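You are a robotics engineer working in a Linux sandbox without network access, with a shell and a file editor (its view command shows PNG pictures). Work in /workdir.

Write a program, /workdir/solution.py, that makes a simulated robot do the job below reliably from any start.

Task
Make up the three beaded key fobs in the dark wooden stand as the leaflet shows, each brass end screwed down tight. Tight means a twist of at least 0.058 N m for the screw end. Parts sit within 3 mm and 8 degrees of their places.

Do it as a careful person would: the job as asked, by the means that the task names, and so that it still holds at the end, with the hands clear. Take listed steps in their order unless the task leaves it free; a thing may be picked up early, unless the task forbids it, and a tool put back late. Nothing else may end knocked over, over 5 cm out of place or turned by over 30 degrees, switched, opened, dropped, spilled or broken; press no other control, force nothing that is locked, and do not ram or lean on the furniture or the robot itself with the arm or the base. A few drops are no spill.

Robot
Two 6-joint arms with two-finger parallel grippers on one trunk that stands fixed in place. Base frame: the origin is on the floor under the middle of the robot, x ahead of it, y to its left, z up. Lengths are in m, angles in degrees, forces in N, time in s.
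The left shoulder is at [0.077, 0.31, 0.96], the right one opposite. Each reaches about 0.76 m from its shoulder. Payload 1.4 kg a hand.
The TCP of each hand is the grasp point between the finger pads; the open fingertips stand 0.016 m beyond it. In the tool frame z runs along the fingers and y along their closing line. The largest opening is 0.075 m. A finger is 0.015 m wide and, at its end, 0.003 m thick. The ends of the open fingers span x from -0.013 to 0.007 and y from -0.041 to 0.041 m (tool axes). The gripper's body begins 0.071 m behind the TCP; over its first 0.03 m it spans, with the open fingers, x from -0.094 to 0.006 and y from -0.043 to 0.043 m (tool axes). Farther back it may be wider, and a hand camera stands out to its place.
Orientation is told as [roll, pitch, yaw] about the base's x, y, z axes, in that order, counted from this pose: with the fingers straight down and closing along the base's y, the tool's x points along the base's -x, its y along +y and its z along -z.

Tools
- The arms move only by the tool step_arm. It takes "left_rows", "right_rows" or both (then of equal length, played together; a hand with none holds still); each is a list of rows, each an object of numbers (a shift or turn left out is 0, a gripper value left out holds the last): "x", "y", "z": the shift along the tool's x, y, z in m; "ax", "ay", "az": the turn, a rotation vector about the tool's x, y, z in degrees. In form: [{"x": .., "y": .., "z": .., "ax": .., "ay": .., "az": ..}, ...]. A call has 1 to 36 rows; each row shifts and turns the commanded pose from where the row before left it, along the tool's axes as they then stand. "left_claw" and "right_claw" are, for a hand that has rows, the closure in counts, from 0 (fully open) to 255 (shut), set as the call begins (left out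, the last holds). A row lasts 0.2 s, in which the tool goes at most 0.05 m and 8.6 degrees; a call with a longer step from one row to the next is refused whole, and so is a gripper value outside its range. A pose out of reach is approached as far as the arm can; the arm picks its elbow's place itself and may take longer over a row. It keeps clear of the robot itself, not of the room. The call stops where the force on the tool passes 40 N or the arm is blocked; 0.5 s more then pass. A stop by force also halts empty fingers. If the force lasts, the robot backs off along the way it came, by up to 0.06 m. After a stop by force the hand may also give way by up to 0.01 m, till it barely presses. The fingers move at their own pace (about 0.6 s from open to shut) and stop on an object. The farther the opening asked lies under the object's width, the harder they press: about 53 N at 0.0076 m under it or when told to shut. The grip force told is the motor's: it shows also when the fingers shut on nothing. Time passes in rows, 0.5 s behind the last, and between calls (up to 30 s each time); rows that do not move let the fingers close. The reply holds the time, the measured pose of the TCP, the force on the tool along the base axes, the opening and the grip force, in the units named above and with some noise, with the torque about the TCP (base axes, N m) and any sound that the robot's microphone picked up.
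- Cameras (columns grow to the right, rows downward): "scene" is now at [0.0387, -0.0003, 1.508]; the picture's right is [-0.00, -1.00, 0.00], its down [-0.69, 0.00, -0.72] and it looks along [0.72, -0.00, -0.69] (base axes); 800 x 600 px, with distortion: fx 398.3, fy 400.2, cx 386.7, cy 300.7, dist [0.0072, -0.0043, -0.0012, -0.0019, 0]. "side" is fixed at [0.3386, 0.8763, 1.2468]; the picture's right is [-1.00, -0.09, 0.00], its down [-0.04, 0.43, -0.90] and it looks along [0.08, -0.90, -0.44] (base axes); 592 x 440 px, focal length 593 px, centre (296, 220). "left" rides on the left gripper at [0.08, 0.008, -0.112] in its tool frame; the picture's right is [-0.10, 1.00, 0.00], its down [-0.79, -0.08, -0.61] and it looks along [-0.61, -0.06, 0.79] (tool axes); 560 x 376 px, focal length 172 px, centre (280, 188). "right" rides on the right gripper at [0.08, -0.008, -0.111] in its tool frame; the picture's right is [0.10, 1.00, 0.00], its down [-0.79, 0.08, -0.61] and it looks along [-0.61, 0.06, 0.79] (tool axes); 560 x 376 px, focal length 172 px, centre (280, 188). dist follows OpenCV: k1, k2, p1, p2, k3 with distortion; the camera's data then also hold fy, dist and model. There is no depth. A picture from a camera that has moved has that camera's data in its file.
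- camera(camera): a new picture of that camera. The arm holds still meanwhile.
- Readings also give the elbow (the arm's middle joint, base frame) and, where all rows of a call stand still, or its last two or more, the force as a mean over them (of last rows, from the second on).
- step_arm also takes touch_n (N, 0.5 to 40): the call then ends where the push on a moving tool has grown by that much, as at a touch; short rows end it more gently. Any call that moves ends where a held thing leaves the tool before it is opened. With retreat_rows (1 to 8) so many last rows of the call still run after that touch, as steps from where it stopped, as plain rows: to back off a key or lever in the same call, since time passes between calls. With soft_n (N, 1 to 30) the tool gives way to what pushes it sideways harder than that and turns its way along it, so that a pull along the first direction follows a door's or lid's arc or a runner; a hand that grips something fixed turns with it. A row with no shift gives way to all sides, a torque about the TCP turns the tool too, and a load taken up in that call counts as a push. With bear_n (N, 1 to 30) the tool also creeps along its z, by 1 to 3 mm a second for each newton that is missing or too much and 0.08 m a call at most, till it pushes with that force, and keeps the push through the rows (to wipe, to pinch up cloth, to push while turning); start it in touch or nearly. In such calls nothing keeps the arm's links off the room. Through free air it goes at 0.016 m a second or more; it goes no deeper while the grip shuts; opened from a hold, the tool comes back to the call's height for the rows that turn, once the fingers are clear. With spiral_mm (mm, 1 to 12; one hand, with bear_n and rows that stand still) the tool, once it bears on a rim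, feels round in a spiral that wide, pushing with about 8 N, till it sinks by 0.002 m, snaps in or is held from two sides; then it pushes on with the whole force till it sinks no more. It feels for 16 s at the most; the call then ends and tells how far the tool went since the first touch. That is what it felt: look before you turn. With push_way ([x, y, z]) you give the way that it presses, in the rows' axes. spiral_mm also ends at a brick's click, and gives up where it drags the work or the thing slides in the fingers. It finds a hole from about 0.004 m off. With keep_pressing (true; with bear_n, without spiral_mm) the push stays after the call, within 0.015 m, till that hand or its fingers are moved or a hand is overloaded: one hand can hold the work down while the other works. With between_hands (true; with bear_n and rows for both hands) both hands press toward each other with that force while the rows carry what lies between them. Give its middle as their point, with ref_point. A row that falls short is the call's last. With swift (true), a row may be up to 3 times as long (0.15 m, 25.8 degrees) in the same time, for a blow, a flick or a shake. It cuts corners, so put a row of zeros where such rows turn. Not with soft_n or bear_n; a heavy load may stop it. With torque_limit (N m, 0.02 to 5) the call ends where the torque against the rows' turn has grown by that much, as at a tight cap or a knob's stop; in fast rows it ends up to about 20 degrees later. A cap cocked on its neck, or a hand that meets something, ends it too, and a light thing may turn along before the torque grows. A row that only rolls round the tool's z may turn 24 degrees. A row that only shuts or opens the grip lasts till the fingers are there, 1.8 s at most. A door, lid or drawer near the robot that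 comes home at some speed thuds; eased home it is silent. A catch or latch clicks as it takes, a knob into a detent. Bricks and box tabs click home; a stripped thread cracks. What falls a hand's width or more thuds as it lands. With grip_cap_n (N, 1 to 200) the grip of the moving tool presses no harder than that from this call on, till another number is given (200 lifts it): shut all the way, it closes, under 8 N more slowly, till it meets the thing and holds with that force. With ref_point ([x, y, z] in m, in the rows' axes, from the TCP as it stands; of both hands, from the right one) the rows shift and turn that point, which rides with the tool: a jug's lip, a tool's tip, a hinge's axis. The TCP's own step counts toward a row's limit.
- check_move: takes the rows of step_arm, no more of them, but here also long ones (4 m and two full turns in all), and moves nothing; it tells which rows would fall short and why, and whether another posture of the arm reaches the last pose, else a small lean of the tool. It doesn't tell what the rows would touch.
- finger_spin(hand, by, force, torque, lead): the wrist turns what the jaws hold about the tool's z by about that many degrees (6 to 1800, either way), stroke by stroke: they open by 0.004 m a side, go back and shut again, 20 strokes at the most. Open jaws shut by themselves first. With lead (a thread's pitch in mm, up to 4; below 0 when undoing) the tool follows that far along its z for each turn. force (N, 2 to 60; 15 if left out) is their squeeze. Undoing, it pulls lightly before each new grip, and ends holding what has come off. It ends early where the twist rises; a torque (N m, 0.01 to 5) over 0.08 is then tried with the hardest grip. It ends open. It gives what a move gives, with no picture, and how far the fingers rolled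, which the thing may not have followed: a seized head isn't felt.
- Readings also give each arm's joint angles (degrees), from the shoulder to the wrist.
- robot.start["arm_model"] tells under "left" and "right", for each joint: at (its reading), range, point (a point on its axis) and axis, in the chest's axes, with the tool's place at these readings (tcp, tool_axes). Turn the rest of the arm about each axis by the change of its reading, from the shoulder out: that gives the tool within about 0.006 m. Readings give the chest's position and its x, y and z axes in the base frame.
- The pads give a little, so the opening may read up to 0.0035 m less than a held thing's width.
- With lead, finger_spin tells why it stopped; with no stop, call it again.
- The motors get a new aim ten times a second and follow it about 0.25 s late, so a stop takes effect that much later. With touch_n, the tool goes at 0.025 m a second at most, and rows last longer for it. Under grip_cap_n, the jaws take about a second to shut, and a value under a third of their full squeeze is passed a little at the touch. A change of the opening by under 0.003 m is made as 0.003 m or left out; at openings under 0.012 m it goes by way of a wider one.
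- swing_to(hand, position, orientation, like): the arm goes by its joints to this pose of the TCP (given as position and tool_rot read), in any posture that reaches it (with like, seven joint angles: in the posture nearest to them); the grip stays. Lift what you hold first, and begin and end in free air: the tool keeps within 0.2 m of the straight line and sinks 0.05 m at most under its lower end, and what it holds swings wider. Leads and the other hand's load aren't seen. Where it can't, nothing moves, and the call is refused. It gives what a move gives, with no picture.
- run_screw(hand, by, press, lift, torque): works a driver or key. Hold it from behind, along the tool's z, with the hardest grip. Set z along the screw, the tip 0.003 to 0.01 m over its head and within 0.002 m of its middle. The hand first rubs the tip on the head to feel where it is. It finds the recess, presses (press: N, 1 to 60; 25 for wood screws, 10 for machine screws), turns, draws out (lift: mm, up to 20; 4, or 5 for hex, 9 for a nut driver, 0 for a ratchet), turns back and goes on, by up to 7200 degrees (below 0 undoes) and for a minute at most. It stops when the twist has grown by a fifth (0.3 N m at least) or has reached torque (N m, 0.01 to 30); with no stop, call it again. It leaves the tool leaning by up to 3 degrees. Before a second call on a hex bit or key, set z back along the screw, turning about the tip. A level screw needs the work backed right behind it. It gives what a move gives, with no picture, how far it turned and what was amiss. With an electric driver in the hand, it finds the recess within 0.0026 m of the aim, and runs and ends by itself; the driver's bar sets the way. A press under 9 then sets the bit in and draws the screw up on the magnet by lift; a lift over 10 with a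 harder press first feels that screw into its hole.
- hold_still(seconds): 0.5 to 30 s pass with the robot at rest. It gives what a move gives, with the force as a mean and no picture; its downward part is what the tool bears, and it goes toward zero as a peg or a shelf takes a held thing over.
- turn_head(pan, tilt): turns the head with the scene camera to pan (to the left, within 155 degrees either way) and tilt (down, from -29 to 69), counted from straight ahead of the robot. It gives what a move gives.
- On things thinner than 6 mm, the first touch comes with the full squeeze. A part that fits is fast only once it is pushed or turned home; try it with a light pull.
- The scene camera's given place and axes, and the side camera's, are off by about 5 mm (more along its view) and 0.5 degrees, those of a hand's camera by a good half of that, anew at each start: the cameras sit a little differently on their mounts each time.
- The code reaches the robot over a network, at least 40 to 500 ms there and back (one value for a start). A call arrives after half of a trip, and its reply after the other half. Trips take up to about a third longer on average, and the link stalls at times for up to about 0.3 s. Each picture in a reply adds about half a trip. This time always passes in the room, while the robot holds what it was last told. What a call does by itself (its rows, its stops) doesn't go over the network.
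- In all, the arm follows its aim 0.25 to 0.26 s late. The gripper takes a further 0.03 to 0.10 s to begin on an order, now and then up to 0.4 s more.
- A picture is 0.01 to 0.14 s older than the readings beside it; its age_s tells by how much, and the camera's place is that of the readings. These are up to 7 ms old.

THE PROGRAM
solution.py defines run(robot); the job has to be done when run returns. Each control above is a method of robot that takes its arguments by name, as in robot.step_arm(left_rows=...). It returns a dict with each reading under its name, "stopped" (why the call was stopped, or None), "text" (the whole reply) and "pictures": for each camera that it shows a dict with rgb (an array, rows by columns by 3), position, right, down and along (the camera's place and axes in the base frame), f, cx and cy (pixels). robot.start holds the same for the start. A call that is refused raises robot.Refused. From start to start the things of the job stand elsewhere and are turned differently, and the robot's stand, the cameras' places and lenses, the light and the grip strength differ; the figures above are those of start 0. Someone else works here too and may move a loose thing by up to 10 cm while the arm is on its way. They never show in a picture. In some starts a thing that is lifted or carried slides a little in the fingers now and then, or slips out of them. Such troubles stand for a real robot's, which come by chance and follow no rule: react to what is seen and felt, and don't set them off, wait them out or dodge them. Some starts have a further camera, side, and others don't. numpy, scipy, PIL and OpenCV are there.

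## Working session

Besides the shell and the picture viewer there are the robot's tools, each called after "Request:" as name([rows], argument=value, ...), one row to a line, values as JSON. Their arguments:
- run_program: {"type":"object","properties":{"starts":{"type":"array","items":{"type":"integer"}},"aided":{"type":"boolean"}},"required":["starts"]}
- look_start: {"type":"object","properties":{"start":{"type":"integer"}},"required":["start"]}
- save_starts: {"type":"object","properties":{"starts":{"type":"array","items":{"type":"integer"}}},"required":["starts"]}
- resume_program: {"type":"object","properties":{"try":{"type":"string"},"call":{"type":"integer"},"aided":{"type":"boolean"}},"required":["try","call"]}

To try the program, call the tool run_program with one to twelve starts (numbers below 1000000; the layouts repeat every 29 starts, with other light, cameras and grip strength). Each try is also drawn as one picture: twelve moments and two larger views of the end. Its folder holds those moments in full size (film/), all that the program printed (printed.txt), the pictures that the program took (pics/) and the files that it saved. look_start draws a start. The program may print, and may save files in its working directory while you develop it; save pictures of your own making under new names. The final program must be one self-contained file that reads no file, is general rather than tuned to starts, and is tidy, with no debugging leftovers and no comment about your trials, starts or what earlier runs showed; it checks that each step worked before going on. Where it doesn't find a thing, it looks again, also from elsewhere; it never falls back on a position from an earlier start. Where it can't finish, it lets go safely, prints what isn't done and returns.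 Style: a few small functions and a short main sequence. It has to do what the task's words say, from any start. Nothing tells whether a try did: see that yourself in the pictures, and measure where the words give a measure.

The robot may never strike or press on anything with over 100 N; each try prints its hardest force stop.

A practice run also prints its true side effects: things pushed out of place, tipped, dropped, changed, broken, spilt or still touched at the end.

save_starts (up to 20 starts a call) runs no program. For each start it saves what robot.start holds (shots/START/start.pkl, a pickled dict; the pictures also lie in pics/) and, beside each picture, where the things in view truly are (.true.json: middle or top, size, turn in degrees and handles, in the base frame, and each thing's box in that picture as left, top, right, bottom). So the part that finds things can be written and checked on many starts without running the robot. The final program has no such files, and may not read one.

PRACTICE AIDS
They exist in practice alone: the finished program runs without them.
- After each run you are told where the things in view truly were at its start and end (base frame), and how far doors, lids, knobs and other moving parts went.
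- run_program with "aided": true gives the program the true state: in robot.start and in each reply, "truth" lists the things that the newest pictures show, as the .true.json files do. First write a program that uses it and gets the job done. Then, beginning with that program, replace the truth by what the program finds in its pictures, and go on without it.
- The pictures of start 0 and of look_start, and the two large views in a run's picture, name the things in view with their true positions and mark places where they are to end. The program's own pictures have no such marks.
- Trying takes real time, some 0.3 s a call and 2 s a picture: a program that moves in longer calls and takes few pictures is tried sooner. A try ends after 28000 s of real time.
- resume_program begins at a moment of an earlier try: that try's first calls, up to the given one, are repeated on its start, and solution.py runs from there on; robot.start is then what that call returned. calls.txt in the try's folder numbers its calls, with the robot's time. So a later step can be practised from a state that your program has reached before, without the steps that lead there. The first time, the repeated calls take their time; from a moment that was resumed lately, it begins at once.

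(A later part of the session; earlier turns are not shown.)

Request:
run_program(starts=[116,120,128,130,132,138], aided=true)

```text
start 116: the program ran to its end; ended at 861 s after 602 calls; force stops 0; side effects: none; picture: runs/046_start116/film.png
truly, at the start (base frame, m): bead bar middle [0.472, 0.06, 0.789], turned -85.0 degrees; bead bar middle [0.476, 0.01, 0.789], turned -85.0 degrees; bead bar middle [0.481, -0.04, 0.789], turned -85.0 degrees; black disc bead middle [0.557, 0.319, 0.749], turned 65.0 degrees; orange barrel bead middle [0.449, -0.261, 0.751], turned 111.0 degrees; white disc bead middle [0.514, -0.284, 0.749], turned 111.0 degrees; orange barrel bead middle [0.469, -0.307, 0.751], turned 111.0 degrees; black disc bead middle [0.513, 0.336, 0.749], turned 65.0 degrees; blue barrel bead middle [0.494, -0.246, 0.751], turned 111.0 degrees; white barrel bead middle [0.535, 0.273, 0.751], turned 65.0 degrees; red barrel bead middle [0.493, 0.294, 0.751], turned 65.0 degrees; blue barrel bead middle [0.586, -0.203, 0.751], turned 111.0 degrees; green barrel bead middle [0.445, 0.312, 0.751], turned 65.0 degrees; yellow barrel bead middle [0.601, -0.253, 0.751], turned 111.0 degrees; brown barrel bead middle [0.605, 0.3, 0.751], turned 65.0 degrees; green barrel bead middle [0.537, -0.224, 0.751], turned 111.0 degrees
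truly, at the end (base frame, m): bead bar middle [0.471, 0.059, 0.789], turned -86.0 degrees; bead bar middle [0.475, 0.01, 0.789], turned -86.0 degrees; bead bar middle [0.6, -0.064, 0.793], turned -94.0 degrees; black disc bead middle [0.557, 0.319, 0.749], turned 65.0 degrees; orange barrel bead middle [0.449, -0.261, 0.751], turned 111.0 degrees; white disc bead middle [0.515, -0.284, 0.749], turned 111.0 degrees; orange barrel bead middle [0.469, -0.307, 0.751], turned 111.0 degrees; black disc bead middle [0.513, 0.336, 0.749], turned 65.0 degrees; blue barrel bead middle [0.494, -0.246, 0.751], turned 111.0 degrees; white barrel bead middle [0.535, 0.273, 0.751], turned 65.0 degrees; red barrel bead middle [0.493, 0.294, 0.751], turned 65.0 degrees; blue barrel bead middle [0.586, -0.204, 0.751], turned 111.0 degrees; green barrel bead middle [0.6, -0.064, 0.823], turned 104.0 degrees; yellow barrel bead middle [0.599, -0.064, 0.793], turned 97.0 degrees; brown barrel bead middle [0.6, -0.064, 0.808], turned 1.0 degrees; green barrel bead middle [0.601, -0.065, 0.778], turned 113.0 degrees
fob 2 right free 0.042 0.104 0.158 15.0 | 0.096 0.154 15.0 | 0.125 0.143 15.0 | 0.131 0.161 15.0 | 0.275 0.249 14.7 | 0.222 0.309 15.0 | 0.230 0.301 15.0

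start 120: the program ran to its end; ended at 826 s after 597 calls; force stops 0; side effects: none; picture: runs/046_start120/film.png
truly, at the start (base frame, m): bead bar middle [0.508, 0.083, 0.789], turned -89.0 degrees; bead bar middle [0.51, 0.033, 0.789], turned -89.0 degrees; bead bar middle [0.511, -0.017, 0.789], turned -89.0 degrees; black disc bead middle [0.574, 0.238, 0.749], turned 85.0 degrees; orange barrel bead middle [0.443, -0.336, 0.751], turned 117.0 degrees; white disc bead middle [0.511, -0.352, 0.749], turned 117.0 degrees; orange barrel bead middle [0.468, -0.379, 0.751], turned 117.0 degrees; black disc bead middle [0.527, 0.239, 0.749], turned 85.0 degrees; blue barrel bead middle [0.487, -0.316, 0.751], turned 117.0 degrees; white barrel bead middle [0.569, 0.187, 0.751], turned 85.0 degrees; red barrel bead middle [0.522, 0.193, 0.751], turned 85.0 degrees; blue barrel bead middle [0.573, -0.264, 0.751], turned 117.0 degrees; green barrel bead middle [0.471, 0.194, 0.751], turned 85.0 degrees; yellow barrel bead middle [0.593, -0.312, 0.751], turned 117.0 degrees; brown barrel bead middle [0.625, 0.235, 0.751], turned 85.0 degrees; green barrel bead middle [0.527, -0.29, 0.751], turned 117.0 degrees
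truly, at the end (base frame, m): bead bar middle [0.508, 0.083, 0.789], turned -89.0 degrees; bead bar middle [0.508, 0.033, 0.789], turned -89.0 degrees; bead bar middle [0.6, -0.115, 0.793], turned -94.0 degrees; black disc bead middle [0.574, 0.237, 0.749], turned 84.0 degrees; orange barrel bead middle [0.443, -0.336, 0.751], turned 117.0 degrees; white disc bead middle [0.511, -0.352, 0.749], turned 117.0 degrees; orange barrel bead middle [0.468, -0.379, 0.751], turned 117.0 degrees; black disc bead middle [0.527, 0.239, 0.749], turned 84.0 degrees; blue barrel bead middle [0.487, -0.316, 0.751], turned 117.0 degrees; white barrel bead middle [0.569, 0.186, 0.751], turned 84.0 degrees; red barrel bead middle [0.522, 0.192, 0.751], turned 84.0 degrees; blue barrel bead middle [0.573, -0.264, 0.751], turned 117.0 degrees; green barrel bead middle [0.6, -0.114, 0.823], turned -93.0 degrees; yellow barrel bead middle [0.6, -0.115, 0.793], turned 110.0 degrees; brown barrel bead middle [0.601, -0.115, 0.808], turned -7.0 degrees; green barrel bead middle [0.6, -0.115, 0.778], turned 117.0 degrees
fob 2 right free 0.056 0.102 0.082 15.1 | 0.026 0.007 15.1 | 0.017 0.019 15.1 | 0.052 0.032 14.8 | 0.192 0.235 14.8 | 0.048 0.063 14.8 | 0.033 0.017 14.8

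start 128: the program ran to its end; ended at 811 s after 548 calls; force stops 0; side effects: none; picture: runs/046_start128/film.png
truly, at the start (base frame, m): bead bar middle [0.404, -0.122, 0.789], turned -115.0 degrees; bead bar middle [0.382, -0.167, 0.789], turned -115.0 degrees; bead bar middle [0.361, -0.212, 0.789], turned -115.0 degrees; black disc bead middle [0.42, 0.232, 0.749], turned 111.0 degrees; orange barrel bead middle [0.352, -0.337, 0.751], turned 82.0 degrees; white disc bead middle [0.398, -0.389, 0.749], turned 82.0 degrees; orange barrel bead middle [0.347, -0.387, 0.751], turned 82.0 degrees; black disc bead middle [0.377, 0.211, 0.749], turned 111.0 degrees; blue barrel bead middle [0.399, -0.346, 0.751], turned 82.0 degrees; white barrel bead middle [0.439, 0.184, 0.751], turned 111.0 degrees; red barrel bead middle [0.394, 0.168, 0.751], turned 111.0 degrees; blue barrel bead middle [0.5, -0.354, 0.751], turned 82.0 degrees; green barrel bead middle [0.348, 0.146, 0.751], turned 111.0 degrees; yellow barrel bead middle [0.488, -0.405, 0.751], turned 82.0 degrees; brown barrel bead middle [0.467, 0.253, 0.751], turned 111.0 degrees; green barrel bead middle [0.447, -0.348, 0.751], turned 82.0 degrees
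truly, at the end (base frame, m): bead bar middle [0.403, -0.122, 0.789], turned -115.0 degrees; bead bar middle [0.382, -0.167, 0.789], turned -115.0 degrees; bead bar middle [0.5, -0.165, 0.793], turned -94.0 degrees; black disc bead middle [0.421, 0.232, 0.749], turned 111.0 degrees; orange barrel bead middle [0.352, -0.337, 0.751], turned 82.0 degrees; white disc bead middle [0.398, -0.389, 0.749], turned 82.0 degrees; orange barrel bead middle [0.347, -0.387, 0.751], turned 82.0 degrees; black disc bead middle [0.377, 0.212, 0.749], turned 111.0 degrees; blue barrel bead middle [0.399, -0.346, 0.751], turned 82.0 degrees; white barrel bead middle [0.439, 0.184, 0.751], turned 111.0 degrees; red barrel bead middle [0.395, 0.169, 0.751], turned 111.0 degrees; blue barrel bead middle [0.5, -0.354, 0.751], turned 82.0 degrees; green barrel bead middle [0.501, -0.165, 0.823], turned 63.0 degrees; yellow barrel bead middle [0.501, -0.164, 0.793], turned 107.0 degrees; brown barrel bead middle [0.5, -0.165, 0.808], turned 64.0 degrees; green barrel bead middle [0.501, -0.165, 0.778], turned 97.0 degrees
fob 2 right free 0.034 0.165 0.129 15.0 | 0.145 0.120 15.0 | 0.180 0.132 15.0 | 0.133 0.156 15.1 | 0.268 0.299 14.6 | 0.293 0.273 14.6 | 0.233 0.311 14.6

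start 130: the program ran to its end; ended at 1131 s after 624 calls; force stops 0; side effects: none; picture: runs/046_start130/film.png
truly, at the start (base frame, m): bead bar middle [0.486, 0.004, 0.789], turned -90.0 degrees; bead bar middle [0.486, -0.046, 0.789], turned -90.0 degrees; bead bar middle [0.486, -0.096, 0.789], turned -90.0 degrees; black disc bead middle [0.636, 0.29, 0.749], turned 83.0 degrees; orange barrel bead middle [0.47, -0.214, 0.751], turned 69.0 degrees; white disc bead middle [0.503, -0.275, 0.749], turned 69.0 degrees; orange barrel bead middle [0.454, -0.262, 0.751], turned 69.0 degrees; black disc bead middle [0.589, 0.292, 0.749], turned 83.0 degrees; blue barrel bead middle [0.514, -0.233, 0.751], turned 69.0 degrees; white barrel bead middle [0.63, 0.239, 0.751], turned 83.0 degrees; red barrel bead middle [0.583, 0.246, 0.751], turned 83.0 degrees; blue barrel bead middle [0.61, -0.264, 0.751], turned 69.0 degrees; green barrel bead middle [0.531, 0.248, 0.751], turned 83.0 degrees; yellow barrel bead middle [0.588, -0.311, 0.751], turned 69.0 degrees; brown barrel bead middle [0.687, 0.286, 0.751], turned 83.0 degrees; green barrel bead middle [0.56, -0.246, 0.751], turned 69.0 degrees
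truly, at the end (base frame, m): bead bar middle [0.6, 0.011, 0.793], turned -94.0 degrees; bead bar middle [0.486, -0.046, 0.789], turned -89.0 degrees; bead bar middle [0.486, -0.095, 0.789], turned -89.0 degrees; black disc bead middle [0.636, 0.29, 0.749], turned 83.0 degrees; orange barrel bead middle [0.47, -0.214, 0.751], turned 69.0 degrees; white disc bead middle [0.503, -0.275, 0.749], turned 69.0 degrees; orange barrel bead middle [0.454, -0.262, 0.751], turned 69.0 degrees; black disc bead middle [0.589, 0.292, 0.749], turned 83.0 degrees; blue barrel bead middle [0.6, 0.011, 0.823], turned -167.0 degrees; white barrel bead middle [0.6, 0.01, 0.793], turned 8.0 degrees; red barrel bead middle [0.6, 0.01, 0.808], turned -8.0 degrees; blue barrel bead middle [0.6, 0.01, 0.778], turned 39.0 degrees; green barrel bead middle [0.531, 0.248, 0.751], turned 83.0 degrees; yellow barrel bead middle [0.588, -0.311, 0.751], turned 69.0 degrees; brown barrel bead middle [0.687, 0.286, 0.751], turned 83.0 degrees; green barrel bead middle [0.56, -0.246, 0.751], turned 69.0 degrees
fob 1 left free 0.039 0.069 0.069 14.9 | 0.107 0.134 15.3 | 0.095 0.135 14.9 | 0.034 0.069 14.9 | 0.062 0.091 14.7 | 0.097 0.090 14.7 | 0.265 0.222 14.7

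start 132: the program ran to its end; ended at 831 s after 593 calls; force stops 0; side effects: none; picture: runs/046_start132/film.png
truly, at the start (base frame, m): bead bar middle [0.46, -0.103, 0.789], turned -111.0 degrees; bead bar middle [0.442, -0.149, 0.789], turned -111.0 degrees; bead bar middle [0.424, -0.196, 0.789], turned -111.0 degrees; black disc bead middle [0.498, 0.215, 0.749], turned 74.0 degrees; orange barrel bead middle [0.421, -0.319, 0.751], turned 94.0 degrees; white disc bead middle [0.476, -0.361, 0.749], turned 94.0 degrees; orange barrel bead middle [0.426, -0.369, 0.751], turned 94.0 degrees; black disc bead middle [0.451, 0.225, 0.749], turned 74.0 degrees; blue barrel bead middle [0.468, -0.318, 0.751], turned 94.0 degrees; white barrel bead middle [0.484, 0.166, 0.751], turned 74.0 degrees; red barrel bead middle [0.439, 0.18, 0.751], turned 74.0 degrees; blue barrel bead middle [0.569, -0.305, 0.751], turned 94.0 degrees; green barrel bead middle [0.388, 0.19, 0.751], turned 74.0 degrees; yellow barrel bead middle [0.568, -0.357, 0.751], turned 94.0 degrees; brown barrel bead middle [0.548, 0.204, 0.751], turned 74.0 degrees; green barrel bead middle [0.516, -0.31, 0.751], turned 94.0 degrees
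truly, at the end (base frame, m): bead bar middle [0.46, -0.103, 0.789], turned -111.0 degrees; bead bar middle [0.442, -0.15, 0.789], turned -111.0 degrees; bead bar middle [0.55, -0.165, 0.793], turned -94.0 degrees; black disc bead middle [0.498, 0.215, 0.749], turned 74.0 degrees; orange barrel bead middle [0.421, -0.319, 0.751], turned 94.0 degrees; white disc bead middle [0.476, -0.361, 0.749], turned 94.0 degrees; orange barrel bead middle [0.426, -0.369, 0.751], turned 94.0 degrees; black disc bead middle [0.451, 0.225, 0.749], turned 74.0 degrees; blue barrel bead middle [0.468, -0.318, 0.751], turned 94.0 degrees; white barrel bead middle [0.484, 0.166, 0.751], turned 74.0 degrees; red barrel bead middle [0.439, 0.18, 0.751], turned 74.0 degrees; blue barrel bead middle [0.569, -0.305, 0.751], turned 94.0 degrees; green barrel bead middle [0.55, -0.165, 0.823], turned 31.0 degrees; yellow barrel bead middle [0.55, -0.165, 0.793], turned 112.0 degrees; brown barrel bead middle [0.55, -0.165, 0.808], turned 11.0 degrees; green barrel bead middle [0.551, -0.165, 0.778], turned 106.0 degrees
fob 2 right free 0.055 0.110 0.130 14.9 | 0.100 0.139 14.9 | 0.110 0.138 14.9 | 0.102 0.117 14.9 | 0.207 0.199 14.7 | 0.150 0.185 14.7 | 0.123 0.204 14.7

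start 138: the program ran to its end; ended at 769 s after 569 calls; force stops 0; side effects: none; picture: runs/046_start138/film.png
truly, at the start (base frame, m): bead bar middle [0.391, -0.017, 0.789], turned -81.0 degrees; bead bar middle [0.399, -0.066, 0.789], turned -81.0 degrees; bead bar middle [0.406, -0.116, 0.789], turned -81.0 degrees; black disc bead middle [0.504, 0.31, 0.749], turned 108.0 degrees; orange barrel bead middle [0.451, -0.226, 0.751], turned 84.0 degrees; white disc bead middle [0.498, -0.277, 0.749], turned 84.0 degrees; orange barrel bead middle [0.448, -0.276, 0.751], turned 84.0 degrees; black disc bead middle [0.459, 0.292, 0.749], turned 108.0 degrees; blue barrel bead middle [0.498, -0.233, 0.751], turned 84.0 degrees; white barrel bead middle [0.519, 0.261, 0.751], turned 108.0 degrees; red barrel bead middle [0.474, 0.248, 0.751], turned 108.0 degrees; blue barrel bead middle [0.599, -0.238, 0.751], turned 84.0 degrees; green barrel bead middle [0.426, 0.228, 0.751], turned 108.0 degrees; yellow barrel bead middle [0.589, -0.289, 0.751], turned 84.0 degrees; brown barrel bead middle [0.551, 0.328, 0.751], turned 108.0 degrees; green barrel bead middle [0.546, -0.234, 0.751], turned 84.0 degrees
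truly, at the end (base frame, m): bead bar middle [0.39, -0.017, 0.789], turned -81.0 degrees; bead bar middle [0.55, -0.065, 0.793], turned -94.0 degrees; bead bar middle [0.406, -0.116, 0.789], turned -81.0 degrees; black disc bead middle [0.504, 0.31, 0.749], turned 108.0 degrees; orange barrel bead middle [0.451, -0.226, 0.751], turned 84.0 degrees; white disc bead middle [0.498, -0.277, 0.749], turned 84.0 degrees; orange barrel bead middle [0.448, -0.276, 0.751], turned 84.0 degrees; black disc bead middle [0.459, 0.292, 0.749], turned 108.0 degrees; blue barrel bead middle [0.498, -0.233, 0.751], turned 84.0 degrees; white barrel bead middle [0.519, 0.261, 0.751], turned 108.0 degrees; red barrel bead middle [0.474, 0.248, 0.751], turned 108.0 degrees; blue barrel bead middle [0.599, -0.238, 0.751], turned 84.0 degrees; green barrel bead middle [0.551, -0.065, 0.823], turned 76.0 degrees; yellow barrel bead middle [0.551, -0.065, 0.793], turned 105.0 degrees; brown barrel bead middle [0.551, -0.065, 0.808], turned 70.0 degrees; green barrel bead middle [0.551, -0.065, 0.778], turned 105.0 degrees
bead: no barrel is where it was seen
fob 2 right free 0.051 0.069 0.103 14.9 | 0.096 0.113 14.9 | 0.110 0.092 14.9 | 0.083 0.078 14.9 | 0.161 0.241 14.6 | 0.281 0.217 14.9 | 0.190 0.241 14.9
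```

```bash
cd /workdir && ls src dev && grep -n "SOUND" runs/046_start*/notes.txt | head -20; cat src/f_steps.py
```

```text
dev:
base0.py
build.py
cal2.py
cal3.py
cal4.py
cal5.py
cal6.py
cal7.py
core.py
dbg.py
debug.py
e1.py
e10.py
e11.py
e12.py
e13.py
e2.py
e3.py
e4.py
e5.py
e6.py
e7.py
e8.py
e9.py
final_v1.py
final_v2.py
fitkin.py
geo.py
grid.py
grid2.py
kin.py
lab.py
mk_fine.py
mk_undo.py
rect.py
replay.py
see0.py
show.py
sil.py
src_v1
src_v2
t1.py
x_bars.py
x_bars2.py
x_drop.py
x_pairs.py
x_slip.py
x_stuck.py
x_tight.py
x_tight2.py

src:
a_geometry.py
b_pictures.py
c_parts.py
d_arm.py
e_bench.py
f_steps.py
z_main.py
# ---------------------------------------------------------------- taking and setting down

def side_step(bench, plan):
    """A shift to the easier side of a part, for a second line of sight to it."""
    def cost(shift):
        place = plan.source + shift
        return stretch_cost(plan.arm, place + 0.1 * EZ, plan.first) + 10 * max(place[0] - bench.stand[0], 0) + abs(place[1])

    return min((way * 0.06 * plan.first[:, 1] for way in (1, -1)), key=cost)


def sight(bench, plan, shape):
    """Comes in over a part; returns its foot as the hand's camera finds it, and the pictures."""
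    arm, foot, views = plan.arm, plan.source, []
    bench.tried.append(plan)
    aside = side_step(bench, plan) if shape is BAR else np.zeros(3)
    arm.travel(GRIP_POINT, foot + aside, plan.first, claw=OPEN)
    for offset, reach in ((aside + 0.08 * EZ, 0.015), (0.055 * EZ if shape is BAR else 0.04 * EZ, 0.006)):
        arm.bring(GRIP_POINT, foot + offset + plan.hold * EZ, plan.first, step=0.015)
        views.append(arm.look())
        before = foot
        if shape is BARREL or shape is DISC:
            foot, reach = spot_bead(views[-1], shape, foot, reach), 0.003
        foot = locate(views, shape.pieces, foot, reach)[0]
        report('sight', arm, views[-1], shape, foot, shows(views[-1], shape.pieces, foot), foot - plan.source)  # DEBUG
        check(shows(views[-1], shape.pieces, foot) > 0.38, f'no {shape.name} is where it was seen')
    check(np.linalg.norm(foot - before) < 0.005, f'two looks at the {shape.name} do not agree')
    return foot, views


def grasp(plan, shape, foot):
    """Closes the fingers on a standing part and notes where its foot is in the hand."""
    arm, goal = plan.arm, foot + plan.hold * EZ
    check(arm.lower(GRIP_POINT, goal, plan.first), 'the fingers met something')
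    arm.grip(60 if shape is BAR else 20)
    check(abs(arm.gap - shape.gap) < 0.002, f'the fingers did not close on the {shape.name}')
    arm.look()
    check(np.linalg.norm(arm.place_of(GRIP_POINT) - goal) < 0.0052, 'the hand was pushed aside as it closed')
    arm.held, arm.errand = arm.rot.T @ (foot - arm.p) * [1, 0, 1], (shape, foot, plan.first)
    note('held', arm.held * 1000, 'aside', (arm.rot.T @ (foot - arm.p))[1] * 1000, 'gap', arm.gap)  # DEBUG


def still_holds(arm):
    return arm.gap > arm.errand[0].gap / 2 and not arm.stopped_by('left the tool')


def check_held(arm):
    check(still_holds(arm), f'the {arm.errand[0].name} slipped out of the fingers')


def follow_held(arm):
    """Looks at the held part and follows it if it has slid; returns the picture."""
    shape, view, foot = arm.errand[0], arm.look(), arm.place_of(arm.held)
    seen, score = locate([view], BAR_HEAD if shape is BAR else shape.pieces, foot, 0.006, (arm.rot[:, 1], EZ))
    aside, rise = (seen - foot) @ arm.rot[:, 1], (seen - foot)[2]
    report('in hand', arm, view, shape, foot, score, np.array([0, aside, rise]))  # DEBUG
    check_held(arm)
    if score > 0.55:
        arm.held = arm.held + 0.6 * aside * EY + arm.rot[2] * rise * (shape is not BAR and abs(rise) > 0.0014)
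    return view


def come_over(arm, goal, rot):
    """Carries the held part to just over a goal, and returns two pictures taken on the way down."""
    arm.travel(arm.held, goal, rot)
    views = []
    for rise in (0.028, 0.012):
        arm.bring(arm.held, goal + rise * EZ, rot, step=0.012)
        views.append(follow_held(arm))
    return views


def put_down(arm, spot, rot):
    """Stands the held part on a level place, or a bar in a socket."""
    if arm.errand[0] is BAR:
        come_over(arm, np.r_[spot[:2], HOLDER_TOP], rot)
        push_into_slot(arm, np.r_[spot[:2], HOLDER_TOP], rot)
    else:
        come_over(arm, spot + 0.012 * EZ, rot)
        arm.lower(arm.held, spot, rot, push=0.007)
    arm.ease()
    arm.let_go()


def drag(arm, centre, way, stops):
    """Slides the bearing part along a line through a centre, twisting it to and fro, till it sinks."""
    level, rot, twists = arm.p[2], arm.rot, itertools.cycle(np.radians([3, 6, 3, -3, -6, -3]))
    for stop in stops:
        push = np.sign(stop) * way
        while (arm.place_of(arm.held) - centre) @ push < abs(stop) and arm.strain @ push < 0.022:
            here = arm.place_of(arm.held)
            astray = (centre - here) * (EX + EY - way)
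            steer = 0.4 * astray * (arm.strain * np.sign(astray) < 0.006) - 0.0002 * EZ * (arm.strain[2] > -BEARING_LAG)
            arm.bring(arm.held, here + 0.0014 * push + steer, turn(EZ * next(twists)) @ rot)
            trace(arm, arm.held, None)  # DEBUG
            if arm.p[2] < level - 0.0018:
                arm.move(arm.p - arm.strain * [0.8, 0.8, 0])
                return True
    return False


def look_back(arm, foot):
    """Draws the open hand up from a part and gives pictures of it, one by one, from several places."""
    heading, tilt = heading_of(arm.rot), tilt_of(arm.rot)
    for rise, swing in ((0.05, 0), (0.08, 0), (0.08, 20), (0.08, -20)):
        goal = np.r_[foot[:2], max(foot[2] + rise, arm.place_of(GRIP_POINT)[2] + 0.025 * (not swing))]
        rot = aim(heading + swing, tilt)
        if swing:
            arm.rise()
            goal[2] = max(goal[2], TRAVEL_Z)
        if stretch_cost(arm, goal, rot) < np.inf:
            arm.bring(GRIP_POINT, goal, rot, step=0.012)
        yield arm.look()


def stands(view, shape, foot, low, high):
    """Whether a part shows in its place, no lower and no higher than that."""
    across = view.tool[1][:, 1]
    seen, score = locate([view], shape.pieces, foot, 0.006, (across, EZ))
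    report('confirm', None, view, shape, foot, score, np.array([0, (seen - foot) @ across, (seen - foot)[2]]))  # DEBUG
    return score > 0.5 and abs((seen - foot) @ across) < 0.003 and low < (seen - foot)[2] < high


# ---------------------------------------------------------------- bars

def push_into_slot(arm, slot, rot):
    """Lowers the held bar well into a slot, dragging it across or along where it catches."""
    goal = slot - (TAB - 0.002) * EZ
    arm.lower(arm.held, goal - 0.0006 * EX, rot, run_up=TAB + 0.006, step=0.002, push=0.007)
    for _ in range(4):
        depth = slot[2] - arm.place_of(arm.held)[2]
        note('depth', depth * 1000)  # DEBUG
        check_held(arm)
        if depth > 0.009:
            return True
        way, reach = (EX, 0.005) if depth < 0.0025 else (EY, 0.004)
        if not drag(arm, slot, way, reach * np.array([0.7, -0.7, 1, -1])):
            return False
        arm.strain[2] = max(arm.strain[2], -0.003)
        arm.creep(arm.held, goal, aim(heading_of(arm.rot), tilt_of(rot)), step=0.002, push=0.008)
    return False


def draw_bar(bench, plan):
    """Takes a bar out of the holder, and sets the grip right by the socket that it leaves."""
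    arm, foot = plan.arm, sight(bench, plan, BAR)[0]
    grasp(plan, BAR, foot)
    p, rot = arm.p, arm.rot
    arm.move(arm.p + 0.036 * EZ, step=0.008)
    view = arm.look()
    socket, score = locate([view], slot_outline(bench.holder[1]), np.r_[foot[:2], HOLDER_TOP], 0.005)
    report('socket', arm, view, BAR, socket, score, socket - foot)  # DEBUG
    if score > 0.75:
        foot = np.r_[socket[:2], foot[2]]
        arm.held, arm.errand = rot.T @ (foot - p) * [1, 0, 1], (BAR, foot, plan.first)


def plan_any(bench, shape, feet, target, holds, yaw=None):
    """The easiest plan for one of several like parts."""
    check(feet, f'no {shape.name} is to be seen')
    plan = min((plan_carry(bench, arm, foot, target, hold, yaw) for arm in bench.arms for foot in feet for hold in holds),
               key=lambda plan: plan.cost + 60 * plan.hold + 20 * len(bench.tries_at(plan.source)))
    check(plan.cost < np.inf, f'no arm can bring the {shape.name} to its place')
    show(plan)  # DEBUG
    return plan


def bring_bar(bench, fob):
    """Moves a bar from the holder into a slot of the stand; returns the arm."""
    bench.survey()
    feet = [bench.on_holder(socket, TRAY_Z) for socket in bench.sockets]
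    plan = plan_any(bench, BAR, feet, bench.slots[fob] - TAB * EZ, (0.05, 0.072), bench.holder[1])
    arm = plan.arm
    draw_bar(bench, plan)
    for _ in range(5):
        views = come_over(arm, bench.slots[fob], plan.second)
        slot, score = locate(views, slot_outline(0), bench.slots[fob], 0.005)
        report('slot', arm, views[-1], BAR, slot, score, slot - bench.slots[fob])  # DEBUG
        check(score > 0.7, 'the slot does not show')
        bench.slots[fob] = slot
        if push_into_slot(arm, slot, plan.second):
            break
    else:
        raise Trouble('the bar does not go into its slot')
    arm.ease()
    arm.let_go()
    bench.sockets = [socket for socket, foot in zip(bench.sockets, feet) if foot is not plan.source]
    bench.stacks[fob] = [BAR]
    return arm


def work_down(bench, fob):
    """Takes a bar that has caught in its slot again and slides it along under a light push; returns the arm."""
    slot = bench.slots[fob]
    plan = plan_any(bench, BAR, [slot - TAB_STEP * EZ], slot - TAB * EZ, [BAR.hold])
    arm = plan.arm
    grasp(plan, BAR, sight(bench, plan, BAR)[0])
    arm.strain = np.zeros(3)
    if not arm.creep(arm.held, slot - (TAB - 0.002) * EZ, plan.first, step=0.002, push=0.008):
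        drag(arm, slot, EY, (0.003, -0.003, 0.004, -0.004))
    note('worked to', (slot[2] - arm.place_of(arm.held)[2]) * 1000)  # DEBUG
    arm.ease()
    arm.let_go()
    return arm


def set_bar(bench, fob):
    """Stands a bar in its slot, all the way down."""
    arm = work_down(bench, fob) if bench.stacks[fob] else bring_bar(bench, fob)
    foot = bench.slots[fob] - TAB * EZ
    check(any(stands(view, BAR, foot + 0.004 * EZ, -0.006, 0.001) for view in look_back(arm, foot)),
          'the bar is not down in its slot')


# ---------------------------------------------------------------- beads

def plan_bead(bench, colour, shape, seat, left_at):
    """A plan for the likeliest such bead, and the spot to leave it on if the other arm has to go on with it."""
    def doubt(bead):
        handed_over = left_at is not None and np.linalg.norm(bead.foot - left_at) < 0.015
        faint, unlike = max((1.7 if colour == 'white' else 2.6) - bead.strength, 0), colour_name(bead.colour) != colour
        return 0.7 * len(bench.tries_at(bead.foot)) + 0.25 * faint + 1.5 * unlike - 2.2 * handed_over

    found = [bead for bead in bench.beads if colour_miss(bead.colour, colour) < 5]
    found = [bead for bead in found if doubt(bead) == min(map(doubt, found))]
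    check(found, f'no {colour} {shape.name} bead is to be seen')
    if colour in ('white', 'yellow'):
        found = [(max if shape is DISC else min)(found, key=lambda bead: bead.colour[2] - bead.ground[2])]
    plan = cheapest(plan_carry(bench, arm, bead.foot, seat, shape.hold) for arm in bench.arms for bead in found)
    if plan and plan.cost < 14:
        return plan, None
    cost, relay, spot = plan_relay(bench, found[0].foot, seat, shape.hold)
    if plan and plan.cost < cost + 6:
        return plan, None
    check(cost < np.inf, f'no arm can bring the {colour} bead to its bar')
    return relay, spot


def take_bead(bench, plan, colour, shape):
    """Picks up a bead, with the fingers only just wide enough, once it has shown the right colour and shape."""
    foot, views = sight(bench, plan, shape)
    seen, other = part_colour(views[0], shape, foot, bench.stand), DISC if shape is BARREL else BARREL
    ratio = locate(views, other.pieces, foot, 0.008)[1] / locate(views, shape.pieces, foot, 0.001)[1]
    note('colour', colour, shape.name, seen, colour_name(seen), ratio)  # DEBUG
    check(colour_name(seen) == colour and ratio < 1, f'that is no {colour} {shape.name} bead')
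    plan.arm.send([], round(SHUT * (1 - (shape.gap + 0.012) / WIDEST_GAP)), wait=2)
    grasp(plan, shape, foot)


def thread(arm, tip, seat, rot):
    """Lowers the held bead over the tip of a bar and down to its seat."""
    for shift in (-0.0007, -0.0027, 0.0013, -0.0007, -0.0045, 0.0035):
        come_over(arm, tip, rot)
        if arm.lower(arm.held, tip + shift * ahead_of(rot) - 0.008 * EZ, rot, run_up=0.016, push=0.009):
            break
        note('blocked at', (arm.place_of(arm.held) - tip) * 1000)  # DEBUG
    else:
        raise Trouble('the bead does not go over the tip')
    check_held(arm)
    arm.bring(arm.held, (seat + arm.place_of(arm.held)) / 2, rot, step=0.004)
    arm.bring(arm.held, seat + 0.004 * EZ, rot, step=0.004)
    note('release', (arm.place_of(arm.held) - seat) * 1000, arm.gap)  # DEBUG


def add_bead(bench, fob, colour, shape):
    """Finds a bead and threads it onto a bar, by way of the mat where one arm cannot do it."""
    seat, spot = bench.seat(fob, len(bench.stacks[fob])), None
    for _ in range(3):
        bench.survey()
        plan, spot = plan_bead(bench, colour, shape, seat + 0.004 * EZ, spot)
        show(plan, spot)  # DEBUG
        take_bead(bench, plan, colour, shape)
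        if spot is None:
            break
        put_down(plan.arm, spot, plan.second)
    else:
        raise Trouble('the bead does not come within reach')
    arm = plan.arm
    try:
        thread(arm, bench.tip(fob), seat, plan.second)
    except Trouble:
        # A bead that slips out right over its bar may have dropped onto it.
        if still_holds(arm) or np.linalg.norm((arm.place_of(arm.held) - seat)[:2]) > 0.004:
            raise
    arm.let_go()
    check(any(colour_name(part_colour(view, shape, seat, bench.stand)) == colour for view in look_back(arm, seat)),
          'the bead does not show on its bar')
    bench.stacks[fob].append(shape)


# ---------------------------------------------------------------- brass ends

def arc(arm, point, centre, tilt, start, end):
    """Joint readings that turn the hand from one heading to another, with a point of it kept at a centre."""
    headings = np.linspace(start, end, int(abs(end - start) / 7) + 2)[1:]
    path = [arm.joints_for(centre - aim(heading, tilt) @ point, aim(heading, tilt)) for heading in headings]
    check(all(q is not None for q in path), 'a turn is out of reach')
    return path


def lifts_the_beads(bench, arm, fob, before):
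    """Pulls lightly at the held end and sees whether the bar and its beads come along."""
    level = arm.p[2]
    for lift in (0.005, 0.008):
        for _ in range(10):
            if arm.p[2] < level + lift:
                arm.move(arm.p + 0.003 * EZ)
        view = arm.look()
        report('pull', arm, view, BAR, bench.slots[fob] - TAB * EZ, 0.0, np.array([arm.p[2] - level, 0, stack_rise(before, view, bench.slots[fob])]))  # DEBUG
        if stack_rise(before, view, bench.slots[fob]) > 0.0027:
            return True
    return False


def start_thread(bench, arm, fob, tilt):
    """Sets the held end on the tip and turns it till it has caught the thread."""
    tip = bench.tip(fob)
    width, _, first, last = plan_strokes(bench, arm, tip + END.hold * EZ, [tilt], stretch=2)
    check(width > 20, 'the brass end cannot be turned')
    first, last = (first + last) / 2 + np.array([0.5, -0.5]) * min(width, 80)
    note('first stroke', first, last, tilt)  # DEBUG
    come_over(arm, tip, aim(last, tilt))
    for shift in (-0.0007, -0.0025, 0.0012, -0.0007, -0.004, 0.003):
        rot = aim(first, tilt)
        before = come_over(arm, tip, rot)[-1]
        arm.lower(arm.held, tip + shift * ahead_of(rot) - 0.008 * EZ, rot, run_up=0.016, push=0.009)
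        foot = arm.place_of(arm.held)
        note('set on', (foot - tip) * 1000, arm.strain * 1000)  # DEBUG
        arm.send(arc(arm, arm.held, np.r_[tip[:2], foot[2]], tilt, first, last))
        note('turned', (arm.place_of(arm.held) - tip) * 1000)  # DEBUG
        check_held(arm)
        if lifts_the_beads(bench, arm, fob, before):
            arm.strain = np.zeros(3)
            arm.creep(arm.held, np.r_[tip[:2], foot[2]], aim(last, tilt), push=0.012)
            note('back down', (arm.place_of(arm.held) - tip) * 1000)  # DEBUG
            return
    raise Trouble('the brass end does not catch the thread')


def add_end(bench, fob):
    """Takes a brass end from the holder and starts it on a bar."""
    bench.survey()
    strays = [bead.foot for bead in bench.beads if colour_name(bead.colour) in ('yellow', 'brown')]
    plan = plan_any(bench, END, bench.ends or strays, bench.tip(fob), [END.hold])
    grasp(plan, END, sight(bench, plan, END)[0])
    start_thread(bench, plan.arm, fob, tilt_of(plan.second))
    plan.arm.let_go()


def stroke(arm, centre, tilt, start, end, **options):
    """Takes the end afresh and turns it clockwise; returns by how many degrees."""
    arm.send(arc(arm, PAD, centre, tilt, heading_of(arm.rot), start), AJAR, wait=2)
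    for _ in range(5):
        if np.abs(arm.place_of(PAD) - centre).max() > 0.0013:
            arm.bring(PAD, centre, aim(start, tilt))
    here = arm.place_of(PAD)
    arm.send(arc(arm, PAD, np.r_[centre[:2], here[2]], tilt, start, end), SHUT, wait=5, grip_cap_n=30, **options)
    note('stroke', (here - centre) * 1000, (arm.place_of(PAD) - centre) * 1000, 'gap', arm.gap, 'by', start - heading_of(arm.rot), arm.reply[arm.name + '_torque'], arm.reply.get('sound', ''))  # DEBUG
    return start - heading_of(arm.rot)


def screw_down(bench, arm, fob, tilt, start, end):
    """Turns an end till the twist has stopped two strokes in a row, then on till the fingers slip on it."""
    stops, misses, middle = 0, [], (start + end) / 2
    while stops < 3:
        centre = bench.tip(fob) + (0.0025 * max(1 - bench.screwed[fob] / 2000, 0) + 0.0012 * sum(misses)) * EZ
        if stops < 2:
            turned = stroke(arm, centre, tilt, start, end, torque_limit=0.08)
        else:
            turned = stroke(arm, centre, tilt, middle + 15, middle - 15)
        if abs(arm.gap - END.gap) > 0.002:
            misses.append(np.sign(arm.gap - END.gap))
            check(len(misses) < 5, 'the fingers keep missing the brass end')
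            continue
        bench.screwed[fob] += max(turned, 40)
        seated = arm.stopped_by('torque') and bench.screwed[fob] > 1500
        stops = stops + 1 if seated or stops == 2 else 0
        if bench.screwed[fob] > 4500:
            raise Unfinished(f'brass end {fob + 1} turns without getting tight')
    note('total', bench.screwed[fob], misses)  # DEBUG


def tighten(bench, fob):
    """Screws down an end that has caught its thread, with the arm that can turn it best."""
    tip = bench.tip(fob)
    (width, tilt, start, end), arm = max(((plan_strokes(bench, arm, tip - 0.003 * EZ, range(34, 59, 4), stretch=0), arm)
                                          for arm in bench.arms), key=lambda item: item[0][0])
    check(width > 20, 'no arm can turn the brass end')
    note('strokes', arm.name, tilt, start, end)  # DEBUG
    for other in bench.arms:
        if other is not arm:
            other.park()
    arm.travel(GRIP_POINT, tip, aim((start + end) / 2, tilt), claw=AJAR)
    seen = []
    for heading in (end, start):
        arm.send(arc(arm, PAD, tip + 0.026 * EZ, tilt, heading_of(arm.rot), heading))
        seen.append(stands(arm.look(), END, tip - 0.0045 * EZ, -0.005, 0.006))
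    check(any(seen), 'the brass end does not show on its bar')
    arm.bring(PAD, tip + 0.002 * EZ, aim(start, tilt), step=0.005)
    screw_down(bench, arm, fob, tilt, start, end)
    arm.let_go()
    foot = tip - 0.0068 * EZ
    check(any(stands(view, END, foot, -0.003, 0.002) for view in look_back(arm, foot)), 'the brass end is not down')
```

```bash
cd /workdir && cat dev/build.py; wc -l src/*; cat /tmp/ends.py
```

```text
import sys,glob,re
src=''.join(open(f).read().rstrip('\n')+'\n\n\n' for f in sorted(glob.glob('/workdir/src/*.py'))).rstrip('\n')+'\n'
if 'final' in sys.argv: src=''.join(l for l in src.splitlines(True) if '# DEBUG' not in l)
else: src+=open('/workdir/dev/debug.py').read()+''.join(open(f).read() for f in sys.argv[1:])
open('/workdir/solution.py','w').write(src); compile(src,'solution.py','exec'); print(len(src.splitlines()),'lines')
  115 src/a_geometry.py
  146 src/b_pictures.py
  173 src/c_parts.py
  258 src/d_arm.py
  186 src/e_bench.py
  403 src/f_steps.py
   58 src/z_main.py
 1339 total
import sys,glob,os,json,numpy as np,cv2
sys.path.insert(0,'dev')
rows=[]
for d in sorted(glob.glob('runs/%s_*'%sys.argv[1]),key=lambda d:int(d.split('start')[1])):
    C=[(int(l.split()[0]),float(l.split()[1]),l.split()[-1]) for l in open(d+'/calls.txt') if l.split()[0].isdigit()]
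    cams=[c[0] for c in C if c[2]=='camera']
    fs=sorted((f for f in glob.glob(d+'/pics/*.png') if '/000_' not in f),key=lambda f:int(os.path.basename(f).split('_')[0]))
    fs=fs[-len(cams):] if len(fs)>=len(cams) else fs
    after=[b for a,b in zip(cams,cams[1:]) if b-a>55]   # first picture after each long run of strokes
    after=after[-3:]; ims=[]
    for c in after:
        im=cv2.imread(fs[cams.index(c)-len(cams)])[::-1,::-1]
        im=cv2.resize(im[150:310,230:330],None,fx=1.6,fy=1.6,interpolation=cv2.INTER_CUBIC); ims.append(im)
    im=np.hstack(ims); cv2.putText(im,d.split('_')[1],(3,16),0,0.6,(0,0,255),2); rows.append(np.pad(im,((2,2),(3,3),(0,0))))
    print(d,after,len(C))
cv2.imwrite('v/a.png',np.vstack([np.hstack(rows[i:i+3]) for i in range(0,len(rows),3)]))
```

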